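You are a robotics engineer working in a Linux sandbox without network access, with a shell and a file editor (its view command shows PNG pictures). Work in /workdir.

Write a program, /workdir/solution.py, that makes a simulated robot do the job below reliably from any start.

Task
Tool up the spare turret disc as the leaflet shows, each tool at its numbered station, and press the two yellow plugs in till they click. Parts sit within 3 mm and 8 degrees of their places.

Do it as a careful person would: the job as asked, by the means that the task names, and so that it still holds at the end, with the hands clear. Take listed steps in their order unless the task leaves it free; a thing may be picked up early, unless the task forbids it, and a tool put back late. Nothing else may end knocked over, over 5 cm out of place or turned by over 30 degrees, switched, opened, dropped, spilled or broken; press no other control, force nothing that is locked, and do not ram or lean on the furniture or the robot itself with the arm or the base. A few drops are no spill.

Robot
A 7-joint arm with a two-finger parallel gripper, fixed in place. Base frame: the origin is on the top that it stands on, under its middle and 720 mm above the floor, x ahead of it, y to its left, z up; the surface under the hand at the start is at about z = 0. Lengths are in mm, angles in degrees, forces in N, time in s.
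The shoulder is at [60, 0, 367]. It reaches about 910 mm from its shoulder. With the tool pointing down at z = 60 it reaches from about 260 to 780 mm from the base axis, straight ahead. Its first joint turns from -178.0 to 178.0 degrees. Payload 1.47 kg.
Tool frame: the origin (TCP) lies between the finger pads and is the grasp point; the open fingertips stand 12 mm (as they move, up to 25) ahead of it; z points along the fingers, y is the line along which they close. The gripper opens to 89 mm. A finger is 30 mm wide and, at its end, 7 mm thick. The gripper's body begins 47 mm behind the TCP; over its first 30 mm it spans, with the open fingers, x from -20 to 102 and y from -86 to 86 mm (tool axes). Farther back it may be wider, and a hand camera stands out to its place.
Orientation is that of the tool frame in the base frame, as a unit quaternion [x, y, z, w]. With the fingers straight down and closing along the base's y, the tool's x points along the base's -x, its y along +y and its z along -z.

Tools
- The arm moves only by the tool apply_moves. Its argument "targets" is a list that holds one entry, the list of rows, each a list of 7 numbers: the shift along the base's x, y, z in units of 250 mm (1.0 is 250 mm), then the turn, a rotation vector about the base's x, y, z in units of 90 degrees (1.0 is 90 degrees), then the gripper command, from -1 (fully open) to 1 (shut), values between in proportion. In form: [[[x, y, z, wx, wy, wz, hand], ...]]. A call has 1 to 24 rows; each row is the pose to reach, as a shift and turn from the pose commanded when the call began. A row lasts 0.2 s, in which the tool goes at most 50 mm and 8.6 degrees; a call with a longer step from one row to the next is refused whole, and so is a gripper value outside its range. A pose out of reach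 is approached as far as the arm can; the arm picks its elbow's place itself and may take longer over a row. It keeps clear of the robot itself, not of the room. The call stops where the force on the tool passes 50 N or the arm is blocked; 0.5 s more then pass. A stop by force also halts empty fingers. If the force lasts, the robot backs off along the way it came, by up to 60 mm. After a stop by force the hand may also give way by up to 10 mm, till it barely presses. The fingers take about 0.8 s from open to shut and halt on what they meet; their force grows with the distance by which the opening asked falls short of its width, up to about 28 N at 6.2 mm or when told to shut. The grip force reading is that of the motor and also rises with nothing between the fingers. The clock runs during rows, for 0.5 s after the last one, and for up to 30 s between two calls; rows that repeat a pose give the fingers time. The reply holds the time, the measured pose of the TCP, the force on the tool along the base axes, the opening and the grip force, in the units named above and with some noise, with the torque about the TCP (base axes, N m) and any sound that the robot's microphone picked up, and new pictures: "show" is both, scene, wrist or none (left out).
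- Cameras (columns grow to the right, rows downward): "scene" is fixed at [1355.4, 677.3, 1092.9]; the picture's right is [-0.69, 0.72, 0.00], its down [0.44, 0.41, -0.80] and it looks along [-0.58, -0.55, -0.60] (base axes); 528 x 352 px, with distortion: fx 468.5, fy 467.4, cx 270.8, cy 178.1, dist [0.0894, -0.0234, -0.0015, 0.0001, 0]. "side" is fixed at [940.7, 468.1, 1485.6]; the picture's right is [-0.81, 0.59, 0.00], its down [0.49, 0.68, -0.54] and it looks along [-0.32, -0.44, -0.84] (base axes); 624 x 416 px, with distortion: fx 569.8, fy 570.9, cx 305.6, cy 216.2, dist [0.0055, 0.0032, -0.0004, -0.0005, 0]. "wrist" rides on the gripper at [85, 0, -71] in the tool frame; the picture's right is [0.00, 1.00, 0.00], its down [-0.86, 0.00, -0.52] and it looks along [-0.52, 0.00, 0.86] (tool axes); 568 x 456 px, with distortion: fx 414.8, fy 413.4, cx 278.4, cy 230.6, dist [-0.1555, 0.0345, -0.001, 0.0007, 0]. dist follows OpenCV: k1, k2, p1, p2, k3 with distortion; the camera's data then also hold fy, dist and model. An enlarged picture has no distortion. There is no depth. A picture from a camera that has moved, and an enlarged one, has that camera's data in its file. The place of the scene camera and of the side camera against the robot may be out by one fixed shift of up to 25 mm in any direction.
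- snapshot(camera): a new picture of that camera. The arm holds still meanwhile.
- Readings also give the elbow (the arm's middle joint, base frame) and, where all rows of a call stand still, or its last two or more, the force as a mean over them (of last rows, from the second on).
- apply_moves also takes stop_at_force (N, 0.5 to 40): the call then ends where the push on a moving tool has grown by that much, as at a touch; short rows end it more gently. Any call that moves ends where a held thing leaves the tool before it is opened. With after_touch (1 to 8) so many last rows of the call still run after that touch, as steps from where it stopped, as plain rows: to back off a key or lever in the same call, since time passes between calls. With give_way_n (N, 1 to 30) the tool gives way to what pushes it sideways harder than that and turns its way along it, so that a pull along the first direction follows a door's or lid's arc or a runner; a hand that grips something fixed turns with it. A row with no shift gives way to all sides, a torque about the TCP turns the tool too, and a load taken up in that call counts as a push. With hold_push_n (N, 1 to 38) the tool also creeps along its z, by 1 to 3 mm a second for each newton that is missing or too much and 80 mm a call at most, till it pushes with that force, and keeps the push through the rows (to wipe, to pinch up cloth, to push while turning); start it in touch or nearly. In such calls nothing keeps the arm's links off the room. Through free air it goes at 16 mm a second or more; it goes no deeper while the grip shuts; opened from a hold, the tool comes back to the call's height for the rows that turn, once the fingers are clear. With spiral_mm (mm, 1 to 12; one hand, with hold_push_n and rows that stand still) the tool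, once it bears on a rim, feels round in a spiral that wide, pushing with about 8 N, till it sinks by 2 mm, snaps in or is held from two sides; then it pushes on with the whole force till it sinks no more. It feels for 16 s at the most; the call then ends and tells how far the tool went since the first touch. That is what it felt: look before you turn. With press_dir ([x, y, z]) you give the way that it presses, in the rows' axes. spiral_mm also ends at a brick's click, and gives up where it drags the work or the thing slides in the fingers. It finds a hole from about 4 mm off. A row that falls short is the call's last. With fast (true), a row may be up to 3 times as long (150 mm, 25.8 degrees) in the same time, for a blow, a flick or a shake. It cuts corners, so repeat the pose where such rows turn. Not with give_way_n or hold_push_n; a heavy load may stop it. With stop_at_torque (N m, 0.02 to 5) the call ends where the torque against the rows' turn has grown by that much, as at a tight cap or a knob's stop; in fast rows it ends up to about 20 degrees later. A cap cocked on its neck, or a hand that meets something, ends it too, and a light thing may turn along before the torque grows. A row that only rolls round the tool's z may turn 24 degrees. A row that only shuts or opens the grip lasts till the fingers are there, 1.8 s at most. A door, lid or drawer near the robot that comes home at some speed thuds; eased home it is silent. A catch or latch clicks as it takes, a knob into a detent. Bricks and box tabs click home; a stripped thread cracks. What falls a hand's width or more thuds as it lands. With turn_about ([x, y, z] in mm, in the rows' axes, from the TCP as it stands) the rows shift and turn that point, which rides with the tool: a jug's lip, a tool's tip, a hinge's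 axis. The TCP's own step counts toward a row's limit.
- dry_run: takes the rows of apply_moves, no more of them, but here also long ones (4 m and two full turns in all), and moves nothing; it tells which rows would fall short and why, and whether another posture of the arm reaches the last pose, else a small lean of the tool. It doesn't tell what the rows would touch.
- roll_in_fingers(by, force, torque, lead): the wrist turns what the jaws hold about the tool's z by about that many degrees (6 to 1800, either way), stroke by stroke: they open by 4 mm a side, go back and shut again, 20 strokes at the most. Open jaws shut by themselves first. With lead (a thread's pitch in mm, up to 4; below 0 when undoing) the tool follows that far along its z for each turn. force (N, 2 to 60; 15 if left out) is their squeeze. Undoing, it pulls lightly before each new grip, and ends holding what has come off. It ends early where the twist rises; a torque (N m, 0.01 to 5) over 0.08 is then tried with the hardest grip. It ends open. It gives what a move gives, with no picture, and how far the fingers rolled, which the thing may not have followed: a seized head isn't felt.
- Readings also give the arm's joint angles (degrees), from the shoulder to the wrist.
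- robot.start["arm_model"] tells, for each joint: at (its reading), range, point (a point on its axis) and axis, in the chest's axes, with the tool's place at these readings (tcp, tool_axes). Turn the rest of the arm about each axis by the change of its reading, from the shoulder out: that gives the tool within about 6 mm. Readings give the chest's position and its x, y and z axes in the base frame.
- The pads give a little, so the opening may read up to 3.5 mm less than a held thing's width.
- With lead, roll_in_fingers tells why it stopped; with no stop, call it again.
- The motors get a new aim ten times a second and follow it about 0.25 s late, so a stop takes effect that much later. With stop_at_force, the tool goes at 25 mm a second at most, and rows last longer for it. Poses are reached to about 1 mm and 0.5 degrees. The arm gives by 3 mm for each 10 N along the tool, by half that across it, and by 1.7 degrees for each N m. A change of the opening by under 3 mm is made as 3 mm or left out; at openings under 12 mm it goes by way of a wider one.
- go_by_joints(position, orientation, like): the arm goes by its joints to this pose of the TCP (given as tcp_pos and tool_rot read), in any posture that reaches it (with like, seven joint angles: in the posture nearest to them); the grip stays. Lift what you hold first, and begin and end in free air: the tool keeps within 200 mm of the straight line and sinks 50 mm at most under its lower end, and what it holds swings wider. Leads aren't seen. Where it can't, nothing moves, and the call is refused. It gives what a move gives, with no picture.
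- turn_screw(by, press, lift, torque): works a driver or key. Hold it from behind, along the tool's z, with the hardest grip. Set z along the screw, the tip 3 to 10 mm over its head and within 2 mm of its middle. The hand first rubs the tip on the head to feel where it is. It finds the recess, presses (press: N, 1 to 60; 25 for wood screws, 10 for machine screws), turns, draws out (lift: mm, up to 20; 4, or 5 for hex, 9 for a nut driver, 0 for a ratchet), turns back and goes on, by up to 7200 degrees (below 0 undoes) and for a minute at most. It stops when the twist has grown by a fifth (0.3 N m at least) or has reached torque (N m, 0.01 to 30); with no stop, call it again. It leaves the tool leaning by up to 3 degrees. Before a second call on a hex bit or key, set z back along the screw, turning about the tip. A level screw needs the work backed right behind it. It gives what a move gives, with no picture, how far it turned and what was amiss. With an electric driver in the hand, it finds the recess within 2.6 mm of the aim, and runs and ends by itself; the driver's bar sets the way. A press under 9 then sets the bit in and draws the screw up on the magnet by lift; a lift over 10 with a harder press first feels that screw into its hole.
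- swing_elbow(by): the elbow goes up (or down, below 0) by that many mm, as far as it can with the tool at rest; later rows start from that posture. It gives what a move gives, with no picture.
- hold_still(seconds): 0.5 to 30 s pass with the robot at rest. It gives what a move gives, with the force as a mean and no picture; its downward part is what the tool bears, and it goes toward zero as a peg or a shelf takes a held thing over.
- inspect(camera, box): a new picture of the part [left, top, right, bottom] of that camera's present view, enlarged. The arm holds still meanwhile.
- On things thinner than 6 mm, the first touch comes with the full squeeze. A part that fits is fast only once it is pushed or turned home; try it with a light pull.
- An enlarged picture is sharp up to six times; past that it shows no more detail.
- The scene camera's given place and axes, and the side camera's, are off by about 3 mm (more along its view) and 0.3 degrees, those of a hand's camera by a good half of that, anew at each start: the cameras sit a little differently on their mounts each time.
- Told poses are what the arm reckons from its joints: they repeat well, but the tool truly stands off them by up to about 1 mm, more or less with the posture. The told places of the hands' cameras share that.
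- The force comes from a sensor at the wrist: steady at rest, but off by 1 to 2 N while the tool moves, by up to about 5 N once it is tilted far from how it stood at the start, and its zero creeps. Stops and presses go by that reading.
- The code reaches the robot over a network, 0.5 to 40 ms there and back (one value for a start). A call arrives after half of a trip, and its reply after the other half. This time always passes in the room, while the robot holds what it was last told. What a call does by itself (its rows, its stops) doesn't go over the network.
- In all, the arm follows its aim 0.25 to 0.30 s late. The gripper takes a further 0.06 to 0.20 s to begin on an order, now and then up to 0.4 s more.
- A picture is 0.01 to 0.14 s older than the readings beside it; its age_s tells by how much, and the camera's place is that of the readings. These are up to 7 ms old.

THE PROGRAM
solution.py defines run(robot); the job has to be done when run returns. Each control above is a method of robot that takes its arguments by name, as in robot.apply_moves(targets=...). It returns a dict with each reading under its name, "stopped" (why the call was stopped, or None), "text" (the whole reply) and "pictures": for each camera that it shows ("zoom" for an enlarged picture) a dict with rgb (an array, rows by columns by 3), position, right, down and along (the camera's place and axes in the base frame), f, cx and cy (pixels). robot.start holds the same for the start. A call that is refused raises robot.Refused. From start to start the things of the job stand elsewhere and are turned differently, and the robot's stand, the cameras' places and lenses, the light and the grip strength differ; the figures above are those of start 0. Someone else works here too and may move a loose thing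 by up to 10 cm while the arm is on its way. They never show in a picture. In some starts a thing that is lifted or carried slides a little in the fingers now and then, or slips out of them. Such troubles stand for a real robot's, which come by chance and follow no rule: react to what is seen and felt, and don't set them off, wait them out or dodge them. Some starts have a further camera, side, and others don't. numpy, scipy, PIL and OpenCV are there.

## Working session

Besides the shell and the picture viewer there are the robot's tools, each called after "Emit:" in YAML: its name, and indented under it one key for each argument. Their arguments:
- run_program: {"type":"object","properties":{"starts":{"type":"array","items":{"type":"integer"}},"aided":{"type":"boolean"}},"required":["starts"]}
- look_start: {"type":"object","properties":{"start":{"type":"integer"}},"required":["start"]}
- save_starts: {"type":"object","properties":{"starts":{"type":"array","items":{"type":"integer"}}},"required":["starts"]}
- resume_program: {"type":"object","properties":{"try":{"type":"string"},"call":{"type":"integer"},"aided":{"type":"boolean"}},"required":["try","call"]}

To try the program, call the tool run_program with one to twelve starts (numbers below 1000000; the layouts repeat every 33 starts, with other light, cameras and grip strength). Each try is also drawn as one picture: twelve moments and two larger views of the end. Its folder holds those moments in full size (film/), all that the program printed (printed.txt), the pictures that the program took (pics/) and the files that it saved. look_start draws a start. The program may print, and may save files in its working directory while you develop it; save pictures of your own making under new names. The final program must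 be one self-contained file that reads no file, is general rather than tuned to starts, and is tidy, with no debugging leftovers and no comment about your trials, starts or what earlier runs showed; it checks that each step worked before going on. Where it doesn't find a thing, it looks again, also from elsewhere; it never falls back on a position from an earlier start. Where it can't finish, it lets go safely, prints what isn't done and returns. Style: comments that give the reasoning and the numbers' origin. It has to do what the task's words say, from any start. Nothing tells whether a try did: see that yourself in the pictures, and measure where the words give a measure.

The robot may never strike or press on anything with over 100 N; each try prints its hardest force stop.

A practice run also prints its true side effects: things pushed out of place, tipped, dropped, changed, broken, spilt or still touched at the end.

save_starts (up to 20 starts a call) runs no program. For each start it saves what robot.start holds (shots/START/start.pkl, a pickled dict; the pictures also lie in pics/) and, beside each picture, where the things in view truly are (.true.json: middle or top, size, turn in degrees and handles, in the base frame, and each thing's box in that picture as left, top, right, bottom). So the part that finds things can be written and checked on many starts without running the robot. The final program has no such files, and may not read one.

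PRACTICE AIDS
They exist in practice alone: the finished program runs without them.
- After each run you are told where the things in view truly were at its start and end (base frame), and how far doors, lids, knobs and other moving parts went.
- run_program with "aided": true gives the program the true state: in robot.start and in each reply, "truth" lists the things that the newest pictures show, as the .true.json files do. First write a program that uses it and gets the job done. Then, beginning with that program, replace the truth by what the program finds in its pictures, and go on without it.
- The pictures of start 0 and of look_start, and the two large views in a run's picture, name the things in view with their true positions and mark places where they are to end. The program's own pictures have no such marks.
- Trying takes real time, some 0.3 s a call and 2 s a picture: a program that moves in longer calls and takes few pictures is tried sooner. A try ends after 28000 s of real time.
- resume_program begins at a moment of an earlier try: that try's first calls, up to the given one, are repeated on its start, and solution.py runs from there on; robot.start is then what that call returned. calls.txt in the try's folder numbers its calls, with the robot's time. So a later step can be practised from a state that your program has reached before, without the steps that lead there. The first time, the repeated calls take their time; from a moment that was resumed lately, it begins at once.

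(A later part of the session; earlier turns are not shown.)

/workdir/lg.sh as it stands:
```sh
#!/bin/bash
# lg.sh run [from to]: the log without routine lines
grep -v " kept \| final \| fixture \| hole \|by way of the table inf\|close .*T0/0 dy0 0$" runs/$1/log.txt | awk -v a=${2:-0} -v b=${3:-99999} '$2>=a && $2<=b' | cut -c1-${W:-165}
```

Emit:
run_program:
  starts: [2,3,4,6,7,8,9,10,11,12]
  aided: true

```text
start 2: the program ran to its end; ended at 771 s after 463 calls; force stops 0; side effects: none; picture: runs/023_start2/film.png
truly, at the start (base frame, mm): round tool holder middle [553.0, -141.0, 32.0], turned -27.0 degrees; brass reducing sleeve middle [310.0, -94.0, 19.0], turned -138.0 degrees; spot drill middle [-43.0, -286.0, 45.0], turned 180.0 degrees; round tool holder middle [247.0, -131.0, 32.0], turned -147.0 degrees; brass reducing sleeve middle [144.0, -429.0, 19.0], turned 73.0 degrees; twist drill middle [69.0, -286.0, 66.0], turned 180.0 degrees; round tool holder middle [647.0, -384.0, 32.0], turned -4.0 degrees; brass reducing sleeve middle [-43.0, -214.0, 25.0], turned 180.0 degrees; countersink middle [43.0, -398.0, 44.0], turned 41.0 degrees; round tool holder middle [634.0, -210.0, 38.0], turned 180.0 degrees; brass reducing sleeve middle [47.0, -451.0, 19.0], turned 44.0 degrees; thread tap middle [13.0, -286.0, 56.0], turned 180.0 degrees; square turning holder middle [410.0, -104.0, 35.0], turned -49.0 degrees; square turning holder middle [453.0, -381.0, 18.0], turned 22.0 degrees; yellow blanking plug middle [568.0, -290.0, 39.0], turned 180.0 degrees; yellow blanking plug middle [634.0, -290.0, 39.0], turned 180.0 degrees
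truly, at the end (base frame, mm): round tool holder middle [250.0, -370.0, 52.0], turned -44.0 degrees; brass reducing sleeve middle [160.0, -280.0, 77.0], turned 172.0 degrees; spot drill middle [250.0, -191.0, 96.0], turned -90.0 degrees; round tool holder middle [160.0, -280.0, 52.0], turned -139.0 degrees; brass reducing sleeve middle [250.0, -370.0, 77.0], turned 86.0 degrees; twist drill middle [160.0, -280.0, 117.0], turned -165.0 degrees; round tool holder middle [250.0, -190.0, 52.0], turned -54.0 degrees; brass reducing sleeve middle [250.0, -191.0, 77.0], turned -114.0 degrees; countersink middle [250.0, -370.0, 100.0], turned 75.0 degrees; round tool holder middle [340.0, -280.0, 52.0], turned 135.0 degrees; brass reducing sleeve middle [340.0, -281.0, 77.0], turned 94.0 degrees; thread tap middle [340.0, -280.0, 107.0], turned -88.0 degrees; square turning holder middle [324.0, -354.0, 53.0], turned -45.0 degrees; square turning holder middle [176.0, -206.0, 53.0], turned 133.0 degrees; yellow blanking plug middle [186.0, -344.0, 53.0], turned 135.0 degrees; yellow blanking plug middle [314.0, -217.0, 53.0], turned 161.0 degrees
square holder at station 2: the square holder slipped out of the fingers
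sleeve at station 1: the fingers did not get hold of the sleeve
The disc is tooled up.

start 3: the program ran to its end; ended at 1322 s after 657 calls; force stops 0; side effects: none; picture: runs/023_start3/film.png
truly, at the start (base frame, mm): round tool holder middle [463.0, -406.0, 32.0], turned 103.0 degrees; brass reducing sleeve middle [-139.0, -377.0, 19.0], turned 30.0 degrees; spot drill middle [-93.0, -286.0, 45.0], turned 180.0 degrees; round tool holder middle [358.0, -448.0, 32.0], turned 156.0 degrees; brass reducing sleeve middle [36.0, -353.0, 19.0], turned -119.0 degrees; twist drill middle [19.0, -286.0, 66.0], turned 180.0 degrees; round tool holder middle [450.0, -67.0, 32.0], turned -163.0 degrees; brass reducing sleeve middle [-253.0, -224.0, 19.0], turned -162.0 degrees; countersink middle [-115.0, -452.0, 44.0], turned -107.0 degrees; round tool holder middle [284.0, -99.0, 32.0], turned -156.0 degrees; brass reducing sleeve middle [-149.0, -214.0, 25.0], turned 180.0 degrees; thread tap middle [-37.0, -286.0, 56.0], turned 180.0 degrees; square turning holder middle [635.0, -110.0, 33.0], turned -23.0 degrees; square turning holder middle [227.0, -124.0, 33.0], turned -90.0 degrees; yellow blanking plug middle [518.0, -290.0, 39.0], turned 180.0 degrees; yellow blanking plug middle [584.0, -290.0, 39.0], turned 180.0 degrees
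truly, at the end (base frame, mm): round tool holder middle [200.0, -370.0, 52.0], turned 55.0 degrees; brass reducing sleeve middle [-139.0, -377.0, 19.0], turned 30.0 degrees; spot drill middle [-93.0, -286.0, 45.0], turned 180.0 degrees; round tool holder middle [200.0, -190.0, 52.0], turned -121.0 degrees; brass reducing sleeve middle [36.0, -353.0, 19.0], turned -119.0 degrees; twist drill middle [19.0, -286.0, 66.0], turned 180.0 degrees; round tool holder middle [290.0, -280.0, 52.0], turned -61.0 degrees; brass reducing sleeve middle [-253.0, -224.0, 19.0], turned -162.0 degrees; countersink middle [-115.0, -452.0, 44.0], turned -107.0 degrees; round tool holder middle [-357.0, -160.0, 20.0], turned 0.0 degrees; brass reducing sleeve middle [-149.0, -214.0, 25.0], turned 180.0 degrees; thread tap middle [-37.0, -286.0, 56.0], turned 180.0 degrees; square turning holder middle [126.0, -206.0, 53.0], turned 135.0 degrees; square turning holder middle [274.0, -354.0, 53.0], turned -45.0 degrees; yellow blanking plug middle [136.0, -344.0, 53.0], turned 144.0 degrees; yellow blanking plug middle [263.0, -216.0, 53.0], turned 158.0 degrees
ctures.append(self.arm.look())
                    ~~~~~~~~~~~~~^^
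  File "solution.py", line 1988, in _look_dev
    p = _look(self); _STATE['pics'] = p.number = _STATE.get('pics', 0) + 1; p.gap = self.gap
  File "solution.py", line 1191, in look
    return Picture(self.camera, self.robot.snapshot(camera="wrist")["pictures"]["wrist"], self.gap)
                                ~~~~~~~~~~~~~~~~~~~^^^^^^^^^^^^^^^^
  File "solution.py", line 1971, in call
    if _STATE['t'] > WATCHDOG: raise SystemError('watchdog')
                               ^^^^^^^^^^^^^^^^^^^^^^^^^^^^^
SystemError: watchdog

start 4: the program ran to its end; ended at 707 s after 433 calls; force stops 0; side effects: none; picture: runs/023_start4/film.png
truly, at the start (base frame, mm): round tool holder middle [613.0, -83.0, 32.0], turned -121.0 degrees; brass reducing sleeve middle [308.0, -91.0, 19.0], turned -1.0 degrees; spot drill middle [-93.0, -286.0, 45.0], turned 180.0 degrees; round tool holder middle [685.0, -299.0, 32.0], turned -161.0 degrees; brass reducing sleeve middle [-73.0, -332.0, 19.0], turned -61.0 degrees; twist drill middle [19.0, -286.0, 66.0], turned 180.0 degrees; round tool holder middle [479.0, -51.0, 32.0], turned -62.0 degrees; brass reducing sleeve middle [-139.0, -329.0, 19.0], turned -144.0 degrees; countersink middle [-192.0, -397.0, 44.0], turned -175.0 degrees; round tool holder middle [480.0, -10.0, 32.0], turned -65.0 degrees; brass reducing sleeve middle [48.0, -380.0, 19.0], turned -95.0 degrees; thread tap middle [-37.0, -286.0, 56.0], turned 180.0 degrees; square turning holder middle [303.0, -371.0, 41.0], turned 123.0 degrees; square turning holder middle [403.0, -370.0, 33.0], turned -141.0 degrees; yellow blanking plug middle [518.0, -290.0, 39.0], turned 180.0 degrees; yellow blanking plug middle [584.0, -290.0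, 39.0], turned 180.0 degrees
truly, at the end (base frame, mm): round tool holder middle [200.0, -370.0, 52.0], turned 160.0 degrees; brass reducing sleeve middle [201.0, -370.0, 77.0], turned -55.0 degrees; spot drill middle [200.0, -190.0, 96.0], turned -123.0 degrees; round tool holder middle [200.0, -190.0, 52.0], turned -47.0 degrees; brass reducing sleeve middle [110.0, -280.0, 77.0], turned -32.0 degrees; twist drill middle [110.0, -280.0, 117.0], turned -150.0 degrees; round tool holder middle [110.0, -280.0, 52.0], turned -43.0 degrees; brass reducing sleeve middle [290.0, -281.0, 77.0], turned -96.0 degrees; countersink middle [201.0, -370.0, 100.0], turned -129.0 degrees; round tool holder middle [290.0, -280.0, 52.0], turned 150.0 degrees; brass reducing sleeve middle [200.0, -190.0, 77.0], turned -85.0 degrees; thread tap middle [290.0, -281.0, 107.0], turned -82.0 degrees; square turning holder middle [274.0, -354.0, 53.0], turned -45.0 degrees; square turning holder middle [126.0, -206.0, 53.0], turned 137.0 degrees; yellow blanking plug middle [136.0, -344.0, 53.0], turned 131.0 degrees; yellow blanking plug middle [264.0, -216.0, 53.0], turned 166.0 degrees
sleeve at station 3: the fingers did not get hold of the sleeve
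The disc is tooled up.

start 6: the program ran to its end; ended at 603 s after 384 calls; force stops 1, the hardest at 50 N; side effects: none; picture: runs/023_start6/film.png
truly, at the start (base frame, mm): round tool holder middle [309.0, -418.0, 32.0], turned 123.0 degrees; brass reducing sleeve middle [-84.0, -277.0, 19.0], turned -133.0 degrees; spot drill middle [-93.0, -236.0, 45.0], turned 180.0 degrees; round tool holder middle [435.0, 21.0, 32.0], turned -109.0 degrees; brass reducing sleeve middle [-218.0, -257.0, 19.0], turned -119.0 degrees; twist drill middle [19.0, -236.0, 66.0], turned 180.0 degrees; round tool holder middle [676.0, -257.0, 32.0], turned 78.0 degrees; brass reducing sleeve middle [-93.0, -164.0, 25.0], turned 180.0 degrees; countersink middle [-130.0, -365.0, 44.0], turned 152.0 degrees; round tool holder middle [575.0, -54.0, 32.0], turned 17.0 degrees; brass reducing sleeve middle [21.0, -318.0, 19.0], turned 70.0 degrees; thread tap middle [-37.0, -236.0, 56.0], turned 180.0 degrees; square turning holder middle [684.0, -138.0, 33.0], turned 53.0 degrees; square turning holder middle [337.0, -305.0, 33.0], turned 58.0 degrees; yellow blanking plug middle [518.0, -240.0, 39.0], turned 180.0 degrees; yellow blanking plug middle [584.0, -240.0, 39.0], turned 180.0 degrees
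truly, at the end (base frame, mm): round tool holder middle [200.0, -320.0, 52.0], turned 94.0 degrees; brass reducing sleeve middle [111.0, -230.0, 77.0], turned -111.0 degrees; spot drill middle [199.0, -139.0, 96.0], turned -108.0 degrees; round tool holder middle [200.0, -140.0, 52.0], turned -123.0 degrees; brass reducing sleeve middle [200.0, -140.0, 77.0], turned -45.0 degrees; twist drill middle [111.0, -230.0, 117.0], turned -151.0 degrees; round tool holder middle [110.0, -230.0, 52.0], turned 95.0 degrees; brass reducing sleeve middle [291.0, -230.0, 77.0], turned -119.0 degrees; countersink middle [200.0, -320.0, 100.0], turned -157.0 degrees; round tool holder middle [290.0, -230.0, 52.0], turned -60.0 degrees; brass reducing sleeve middle [200.0, -320.0, 77.0], turned 111.0 degrees; thread tap middle [290.0, -229.0, 107.0], turned -76.0 degrees; square turning holder middle [274.0, -304.0, 53.0], turned -45.0 degrees; square turning holder middle [126.0, -156.0, 53.0], turned 135.0 degrees; yellow blanking plug middle [136.0, -294.0, 53.0], turned 140.0 degrees; yellow blanking plug middle [264.0, -166.0, 53.0], turned 164.0 degrees
The disc is tooled up.

start 7: the program ran to its end; ended at 729 s after 445 calls; force stops 1, the hardest at 50 N; side effects: none; picture: runs/023_start7/film.png
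truly, at the start (base frame, mm): round tool holder middle [471.0, -103.0, 32.0], turned 82.0 degrees; brass reducing sleeve middle [-60.0, -367.0, 19.0], turned -105.0 degrees; spot drill middle [7.0, -286.0, 45.0], turned 180.0 degrees; round tool holder middle [499.0, -494.0, 32.0], turned 84.0 degrees; brass reducing sleeve middle [36.0, -384.0, 19.0], turned -1.0 degrees; twist drill middle [119.0, -286.0, 66.0], turned 180.0 degrees; round tool holder middle [424.0, -461.0, 32.0], turned 62.0 degrees; brass reducing sleeve middle [264.0, -97.0, 19.0], turned 10.0 degrees; countersink middle [-143.0, -226.0, 44.0], turned -136.0 degrees; round tool holder middle [762.0, -184.0, 32.0], turned 107.0 degrees; thread tap middle [63.0, -286.0, 56.0], turned 180.0 degrees; square turning holder middle [639.0, -55.0, 33.0], turned 24.0 degrees; square turning holder middle [657.0, -483.0, 33.0], turned -108.0 degrees; yellow blanking plug middle [618.0, -290.0, 39.0], turned 180.0 degrees; yellow blanking plug middle [684.0, -290.0, 39.0], turned 180.0 degrees
truly, at the end (base frame, mm): round tool holder middle [300.0, -370.0, 52.0], turned 69.0 degrees; brass reducing sleeve middle [389.0, -279.0, 77.0], turned -39.0 degrees; spot drill middle [300.0, -189.0, 96.0], turned -91.0 degrees; round tool holder middle [210.0, -280.0, 52.0], turned 59.0 degrees; brass reducing sleeve middle [301.0, -370.0, 77.0], turned 39.0 degrees; twist drill middle [210.0, -279.0, 117.0], turned -166.0 degrees; round tool holder middle [300.0, -190.0, 52.0], turned 90.0 degrees; brass reducing sleeve middle [300.0, -190.0, 77.0], turned -15.0 degrees; countersink middle [301.0, -370.0, 100.0], turned -152.0 degrees; round tool holder middle [390.0, -280.0, 52.0], turned 141.0 degrees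; brass reducing sleeve middle [210.0, -279.0, 77.0], turned -126.0 degrees; thread tap middle [389.0, -279.0, 107.0], turned 171.0 degrees; square turning holder middle [226.0, -206.0, 53.0], turned 135.0 degrees; square turning holder middle [374.0, -355.0, 53.0], turned -46.0 degrees; yellow blanking plug middle [236.0, -344.0, 53.0], turned 151.0 degrees; yellow blanking plug middle [364.0, -216.0, 53.0], turned 177.0 degrees
countersink at station 5: the countersink slipped out of the fingers
The disc is tooled up.

start 8: the program ran to its end; ended at 699 s after 430 calls; force stops 0; side effects: none; picture: runs/023_start8/film.png
truly, at the start (base frame, mm): round tool holder middle [526.0, -49.0, 32.0], turned -9.0 degrees; brass reducing sleeve middle [57.0, -366.0, 19.0], turned 62.0 degrees; spot drill middle [7.0, -286.0, 45.0], turned 180.0 degrees; round tool holder middle [610.0, -87.0, 32.0], turned 124.0 degrees; brass reducing sleeve middle [63.0, -214.0, 25.0], turned 180.0 degrees; twist drill middle [119.0, -286.0, 66.0], turned 180.0 degrees; round tool holder middle [692.0, -71.0, 32.0], turned 54.0 degrees; brass reducing sleeve middle [280.0, -140.0, 19.0], turned -125.0 degrees; countersink middle [-119.0, -290.0, 44.0], turned -54.0 degrees; round tool holder middle [368.0, -435.0, 32.0], turned 9.0 degrees; brass reducing sleeve middle [-86.0, -381.0, 19.0], turned 60.0 degrees; thread tap middle [63.0, -286.0, 56.0], turned 180.0 degrees; square turning holder middle [519.0, -400.0, 33.0], turned -65.0 degrees; square turning holder middle [420.0, -142.0, 18.0], turned -166.0 degrees; yellow blanking plug middle [618.0, -290.0, 39.0], turned 180.0 degrees; yellow blanking plug middle [684.0, -290.0, 39.0], turned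 180.0 degrees
truly, at the end (base frame, mm): round tool holder middle [210.0, -280.0, 52.0], turned 121.0 degrees; brass reducing sleeve middle [300.0, -190.0, 77.0], turned 118.0 degrees; spot drill middle [300.0, -190.0, 96.0], turned -104.0 degrees; round tool holder middle [300.0, -190.0, 52.0], turned 97.0 degrees; brass reducing sleeve middle [209.0, -280.0, 77.0], turned -162.0 degrees; twist drill middle [209.0, -280.0, 117.0], turned -166.0 degrees; round tool holder middle [390.0, -280.0, 52.0], turned -20.0 degrees; brass reducing sleeve middle [299.0, -370.0, 77.0], turned -90.0 degrees; countersink middle [299.0, -370.0, 100.0], turned 10.0 degrees; round tool holder middle [300.0, -370.0, 52.0], turned 40.0 degrees; brass reducing sleeve middle [390.0, -281.0, 77.0], turned 118.0 degrees; thread tap middle [389.0, -281.0, 107.0], turned -90.0 degrees; square turning holder middle [226.0, -206.0, 53.0], turned 135.0 degrees; square turning holder middle [374.0, -354.0, 53.0], turned -45.0 degrees; yellow blanking plug middle [236.0, -344.0, 53.0], turned 152.0 degrees; yellow blanking plug middle [364.0, -217.0, 53.0], turned 175.0 degrees
round holder at station 3: the round holder is no longer where it was
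The disc is tooled up.

start 9: the program ran to its end; ended at 731 s after 451 calls; force stops 0; side effects: none; picture: runs/023_start9/film.png
truly, at the start (base frame, mm): round tool holder middle [383.0, 359.0, 32.0], turned -92.0 degrees; brass reducing sleeve middle [529.0, -105.0, 19.0], turned 15.0 degrees; spot drill middle [207.0, -127.0, 45.0], turned -135.0 degrees; round tool holder middle [702.0, 155.0, 32.0], turned -119.0 degrees; brass reducing sleeve middle [103.0, -258.0, 19.0], turned -109.0 degrees; twist drill middle [286.0, -47.0, 66.0], turned -135.0 degrees; round tool holder middle [528.0, 534.0, 32.0], turned 58.0 degrees; brass reducing sleeve middle [245.0, -284.0, 19.0], turned 34.0 degrees; countersink middle [323.0, -245.0, 44.0], turned 36.0 degrees; round tool holder middle [423.0, 389.0, 32.0], turned -82.0 degrees; brass reducing sleeve middle [371.0, -129.0, 19.0], turned 42.0 degrees; thread tap middle [247.0, -87.0, 56.0], turned -135.0 degrees; square turning holder middle [603.0, -16.0, 33.0], turned 15.0 degrees; square turning holder middle [777.0, 377.0, 33.0], turned 15.0 degrees; yellow blanking plug middle [642.0, 303.0, 39.0], turned -135.0 degrees; yellow blanking plug middle [689.0, 349.0, 39.0], turned -135.0 degrees
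truly, at the end (base frame, mm): round tool holder middle [347.0, 21.0, 52.0], turned -70.0 degrees; brass reducing sleeve middle [346.0, 148.0, 77.0], turned 55.0 degrees; spot drill middle [346.0, 148.0, 96.0], turned -42.0 degrees; round tool holder middle [474.0, 149.0, 52.0], turned 92.0 degrees; brass reducing sleeve middle [346.0, 21.0, 77.0], turned -31.0 degrees; twist drill middle [346.0, 21.0, 117.0], turned -125.0 degrees; round tool holder middle [474.0, 21.0, 52.0], turned 44.0 degrees; brass reducing sleeve middle [473.0, 21.0, 77.0], turned 99.0 degrees; countersink middle [473.0, 21.0, 100.0], turned 74.0 degrees; round tool holder middle [346.0, 148.0, 52.0], turned -105.0 degrees; brass reducing sleeve middle [473.0, 149.0, 77.0], turned 88.0 degrees; thread tap middle [473.0, 148.0, 107.0], turned -154.0 degrees; square turning holder middle [305.0, 85.0, 53.0], turned -180.0 degrees; square turning holder middle [515.0, 85.0, 53.0], turned 0.0 degrees; yellow blanking plug middle [410.0, 175.0, 53.0], turned -136.0 degrees; yellow blanking plug middle [410.0, -5.0, 53.0], turned -162.0 degrees
The disc is tooled up.

start 10: the program ran to its end; ended at 921 s after 553 calls; force stops 1, the hardest at 50 N; side effects: none; picture: runs/023_start10/film.png
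truly, at the start (base frame, mm): round tool holder middle [765.0, -273.0, 32.0], turned -93.0 degrees; brass reducing sleeve middle [69.0, -214.0, 25.0], turned 180.0 degrees; spot drill middle [-43.0, -286.0, 45.0], turned 180.0 degrees; round tool holder middle [400.0, -63.0, 32.0], turned 132.0 degrees; brass reducing sleeve middle [122.0, -436.0, 19.0], turned 104.0 degrees; twist drill middle [69.0, -286.0, 66.0], turned 180.0 degrees; round tool holder middle [287.0, -72.0, 32.0], turned 118.0 degrees; brass reducing sleeve middle [329.0, -132.0, 19.0], turned -73.0 degrees; countersink middle [-159.0, -251.0, 44.0], turned 150.0 degrees; round tool holder middle [545.0, -443.0, 32.0], turned 130.0 degrees; brass reducing sleeve middle [-58.0, -413.0, 19.0], turned 178.0 degrees; thread tap middle [13.0, -286.0, 56.0], turned 180.0 degrees; square turning holder middle [458.0, -385.0, 18.0], turned -149.0 degrees; square turning holder middle [625.0, -132.0, 33.0], turned 60.0 degrees; yellow blanking plug middle [568.0, -290.0, 39.0], turned 180.0 degrees; yellow blanking plug middle [634.0, -290.0, 39.0], turned 180.0 degrees
truly, at the end (base frame, mm): round tool holder middle [877.0, -419.0, 20.0], turned -10.0 degrees; brass reducing sleeve middle [69.0, -214.0, 25.0], turned 180.0 degrees; spot drill middle [250.0, -190.0, 96.0], turned -108.0 degrees; round tool holder middle [250.0, -370.0, 52.0], turned 45.0 degrees; brass reducing sleeve middle [249.0, -370.0, 77.0], turned 136.0 degrees; twist drill middle [69.0, -286.0, 66.0], turned 180.0 degrees; round tool holder middle [340.0, -280.0, 52.0], turned 58.0 degrees; brass reducing sleeve middle [249.0, -190.0, 77.0], turned 177.0 degrees; countersink middle [249.0, -369.0, 100.0], turned -138.0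 degrees; round tool holder middle [250.0, -190.0, 52.0], turned 135.0 degrees; brass reducing sleeve middle [340.0, -280.0, 77.0], turned -119.0 degrees; thread tap middle [339.0, -279.0, 107.0], turned 94.0 degrees; square turning holder middle [324.0, -354.0, 53.0], turned -46.0 degrees; square turning holder middle [176.0, -206.0, 53.0], turned 135.0 degrees; yellow blanking plug middle [186.0, -344.0, 53.0], turned 128.0 degrees; yellow blanking plug middle [314.0, -216.0, 53.0], turned 164.0 degrees
round holder at station 1: the round holder slipped out of the fingers
thread tap at station 7: the thread tap slipped out of the fingers
round holder at station 3: the hand can't get at the round holder
round holder at station 3: the hand can't get at the round holder
round holder at station 3: the hand can't get at the round holder
round holder at station 3: the hand can't get at the round holder
round holder at station 3: the hand can't get at the round holder
Not done: round holder at station 3, sleeve at station 3, twist drill at station 3

start 11: the program ran to its end; ended at 627 s after 396 calls; force stops 1, the hardest at 50 N; side effects: none; picture: runs/023_start11/film.png
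truly, at the start (base frame, mm): round tool holder middle [540.0, -102.0, 32.0], turned -20.0 degrees; brass reducing sleeve middle [113.0, -283.0, 19.0], turned -45.0 degrees; spot drill middle [57.0, -236.0, 45.0], turned 180.0 degrees; round tool holder middle [492.0, -14.0, 32.0], turned -132.0 degrees; brass reducing sleeve middle [266.0, -60.0, 19.0], turned -90.0 degrees; twist drill middle [169.0, -236.0, 66.0], turned 180.0 degrees; round tool holder middle [592.0, -416.0, 32.0], turned -57.0 degrees; brass reducing sleeve middle [44.0, -402.0, 19.0], turned 144.0 degrees; countersink middle [254.0, -393.0, 44.0], turned -35.0 degrees; round tool holder middle [518.0, -332.0, 32.0], turned -84.0 degrees; brass reducing sleeve middle [-33.0, -416.0, 19.0], turned -157.0 degrees; thread tap middle [113.0, -236.0, 56.0], turned 180.0 degrees; square turning holder middle [335.0, -75.0, 33.0], turned -101.0 degrees; square turning holder middle [753.0, -62.0, 33.0], turned 92.0 degrees; yellow blanking plug middle [668.0, -240.0, 39.0], turned 180.0 degrees; yellow blanking plug middle [734.0, -240.0, 39.0], turned 180.0 degrees
truly, at the end (base frame, mm): round tool holder middle [260.0, -230.0, 52.0], turned -7.0 degrees; brass reducing sleeve middle [260.0, -230.0, 77.0], turned -30.0 degrees; spot drill middle [350.0, -140.0, 96.0], turned -91.0 degrees; round tool holder middle [350.0, -140.0, 52.0], turned -148.0 degrees; brass reducing sleeve middle [440.0, -230.0, 77.0], turned -48.0 degrees; twist drill middle [260.0, -230.0, 117.0], turned -166.0 degrees; round tool holder middle [440.0, -230.0, 52.0], turned -18.0 degrees; brass reducing sleeve middle [350.0, -320.0, 77.0], turned -173.0 degrees; countersink middle [350.0, -319.0, 100.0], turned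 -23.0 degrees; round tool holder middle [350.0, -320.0, 52.0], turned -67.0 degrees; brass reducing sleeve middle [350.0, -140.0, 77.0], turned -78.0 degrees; thread tap middle [440.0, -230.0, 107.0], turned 179.0 degrees; square turning holder middle [424.0, -304.0, 53.0], turned -45.0 degrees; square turning holder middle [276.0, -156.0, 53.0], turned 135.0 degrees; yellow blanking plug middle [286.0, -294.0, 53.0], turned 164.0 degrees; yellow blanking plug middle [414.0, -167.0, 53.0], turned 168.0 degrees
sleeve at station 5: the fingers did not get hold of the sleeve
The disc is tooled up.

start 12: the program ran to its end; ended at 701 s after 434 calls; force stops 0; side effects: none; picture: runs/023_start12/film.png
truly, at the start (base frame, mm): round tool holder middle [436.0, -160.0, 38.0], turned -180.0 degrees; brass reducing sleeve middle [262.0, -83.0, 19.0], turned -145.0 degrees; spot drill middle [-43.0, -236.0, 45.0], turned -180.0 degrees; round tool holder middle [331.0, -8.0, 32.0], turned -154.0 degrees; brass reducing sleeve middle [-63.0, -386.0, 19.0], turned 47.0 degrees; twist drill middle [69.0, -236.0, 66.0], turned -180.0 degrees; round tool holder middle [418.0, 0.0, 32.0], turned 72.0 degrees; brass reducing sleeve middle [-108.0, -287.0, 19.0], turned -139.0 degrees; countersink middle [91.0, -305.0, 44.0], turned -120.0 degrees; round tool holder middle [531.0, -439.0, 32.0], turned -38.0 degrees; brass reducing sleeve middle [20.0, -406.0, 19.0], turned 4.0 degrees; thread tap middle [13.0, -236.0, 56.0], turned 180.0 degrees; square turning holder middle [417.0, -358.0, 18.0], turned -63.0 degrees; square turning holder middle [752.0, -265.0, 33.0], turned 72.0 degrees; yellow blanking plug middle [568.0, -240.0, 39.0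], turned -180.0 degrees; yellow blanking plug middle [634.0, -240.0, 39.0], turned -180.0 degrees
truly, at the end (base frame, mm): round tool holder middle [340.0, -230.0, 52.0], turned 127.0 degrees; brass reducing sleeve middle [160.0, -230.0, 77.0], turned -114.0 degrees; spot drill middle [249.0, -140.0, 96.0], turned -93.0 degrees; round tool holder middle [160.0, -230.0, 52.0], turned 85.0 degrees; brass reducing sleeve middle [340.0, -230.0, 77.0], turned 114.0 degrees; twist drill middle [160.0, -230.0, 117.0], turned -149.0 degrees; round tool holder middle [250.0, -320.0, 52.0], turned -21.0 degrees; brass reducing sleeve middle [249.0, -140.0, 77.0], turned -67.0 degrees; countersink middle [249.0, -320.0, 100.0], turned -90.0 degrees; round tool holder middle [250.0, -140.0, 52.0], turned -34.0 degrees; brass reducing sleeve middle [249.0, -320.0, 77.0], turned 43.0 degrees; thread tap middle [340.0, -230.0, 107.0], turned -86.0 degrees; square turning holder middle [324.0, -304.0, 53.0], turned -46.0 degrees; square turning holder middle [176.0, -156.0, 53.0], turned 136.0 degrees; yellow blanking plug middle [186.0, -294.0, 53.0], turned 138.0 degrees; yellow blanking plug middle [314.0, -166.0, 53.0], turned 168.0 degrees
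round holder at station 7: the fingers did not get hold of the round holder
The disc is tooled up.
```

```bash
cd /workdir
grep -h "end:" runs/023_start*/log.txt; grep -n "round holder at station 3" runs/023_start3/log.txt | head -3; ./lg.sh 023_start3 290 520 | grep -v " hover\| aim\| held\|after\| gap\|left" | head -60
```

```text
553  920.5 end: real 1444.66 cpu 175.17 MB 218
396  626.9 end: real 1006.02 cpu 92.97 MB 194
434  700.7 end: real 1161.97 cpu 116.46 MB 195
463  770.6 end: real 1210.73 cpu 114.65 MB 205
657 1321.6 end: real 1965.59 cpu 484.00 MB 222
433  707.1 end: real 1204.84 cpu 115.86 MB 195
384  603.2 end: real 1079.69 cpu 104.20 MB 193
445  728.6 end: real 1172.18 cpu 116.28 MB 242
430  699.2 end: real 1088.01 cpu 107.32 MB 193
451  730.8 end: real 1222.14 cpu 108.88 MB 210
224:314  563.6 ==== round holder at station 3
243:338  619.3 ==== round holder at station 3
259:362  667.2 ==== round holder at station 3
174  293.0     close round holder [450 -67  32] e[-0.0 0.8 -0.1] T179/180 dy0 (2506.33 0.76 0.77)
174  293.0 direct inf
174  293.0 by way of the table 2.38 4.86
190  328.0 ==== round holder at station 1
195  332.9     close round holder [284 -99  32] e[0.3 0.1 0.3] T180/180 dy0 (2693.88 0.78 0.77)
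195  332.9 direct inf
195  332.9 by way of the table 2.34 5.41
209  369.2 ==== round holder at station 1
214  377.0     close round holder [  -3 -458   20] e[0.8 -0.4 -0.3] T89/90 dy0 (3139.45 0.83 0.65)
214  377.0 direct 2.50
237  415.8 claimed round holder at station 1
237  415.8 ==== round holder at station 7
241  426.5     close round holder [500 -22  20] e[0.7 0.9 0.1] T90/90 dy0 (3228.64 0.83 0.56)
241  426.5 direct 2.83
262  459.3     close MISSING round holder [290.0, -280.0, 52.0] T0
262  459.3 ==== round holder at station 7
266  474.6     close MISSING round holder [-357.0, -160.0, 20.0] T90
290  507.6     search MISSING sleeve [-139.0, -377.0, 19.0] T0
290  507.6     search spot drill [ -93 -286   45] e[-23.4 -21.4 -10.5] T89/0 dy0 (3197.17 0.94 0.37)
290  507.6     search MISSING sleeve [36.0, -353.0, 19.0] T0
290  507.6     search MISSING twist drill [19.0, -286.0, 66.0] T0
290  507.6     search MISSING round holder [290.0, -280.0, 52.0] T0
290  507.6     search MISSING sleeve [-253.0, -224.0, 19.0] T0
290  507.6     search MISSING countersink [-115.0, -452.0, 44.0] T0
290  507.6     search MISSING round holder [-357.0, -160.0, 20.0] T90
290  507.6     search MISSING sleeve [-149.0, -214.0, 25.0] T0
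290  507.6     search WRONG spot drill for thread tap [ -37 -286   56] e[8.0 -21.6 -21.6] T89/0 dy0 (3227.70 0.94 0.37)
290  507.6     search EXTRA twist drill [241.8 -517.6 5.1] T90 (5034.95 0.83 0.43)
290  507.6     search EXTRA spot drill [36.9 -238.7 32.8] T90 (2911.79 0.93 0.39)
290  507.6     search EXTRA countersink [237.6 -540.5 30.2] T86 (3321.89 0.74 0.37)
290  507.6     search EXTRA spot drill [3.1 -194.9 35.9] T91 (2314.31 0.93 0.35)
290  507.6     search EXTRA spot drill [99.2 -366.1 14.8] T89 (1609.90 0.67 0.33)
290  507.6     search EXTRA spot drill [348.0 -526.7 41.1] T88 (3061.36 0.88 0.47)
290  507.6     search EXTRA spot drill [438.8 -497.5 26.5] T87 (2369.75 0.89 0.45)
290  507.6     search EXTRA countersink [328.5 -539.8 72.7] T98 (3070.07 0.67 0.31)
290  507.6 ==== round holder at station 7
```

```bash
cd /workdir && ls && wc -l src/*.py && cat build.sh && cat lg.sh
```

```text
both.sh
build.sh
dev_measure.py
devlib.py
e1.py
e2.py
e3.py
lg.py
lg.sh
montage.py
pics
runs
shots
show.py
solution.py
src
start0
sub.py
t1.py
t10.py
t11.py
t12.py
t13.py
t14.py
t15.py
t2.py
t3.py
t4.py
t5.py
t6.py
t7.py
t8.py
t9.py
v
   330 src/10_geom.py
   178 src/20_models.py
   321 src/30_vision.py
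   218 src/35_scene.py
   180 src/40_arm.py
   206 src/50_plan.py
   487 src/60_job.py
    79 src/90_dev.py
    21 src/collect1.py
    47 src/explore_lib.py
  2067 total
#!/bin/bash
# build.sh dev | final
cd /workdir
if [ "$1" = final ]; then cat src/[0-8][05]_*.py | grep -v '#dev$' > solution.py
else cat src/[0-9][05]_*.py > solution.py; fi
python3 -c "compile(open('solution.py').read(),'solution.py','exec')" && wc -l solution.py
#!/bin/bash
# lg.sh run [from to]: the log without routine lines
grep -v " kept \| final \| fixture \| hole \|by way of the table inf\|close .*T0/0 dy0 0$" runs/$1/log.txt | awk -v a=${2:-0} -v b=${3:-99999} '$2>=a && $2<=b' | cut -c1-${W:-165}
```

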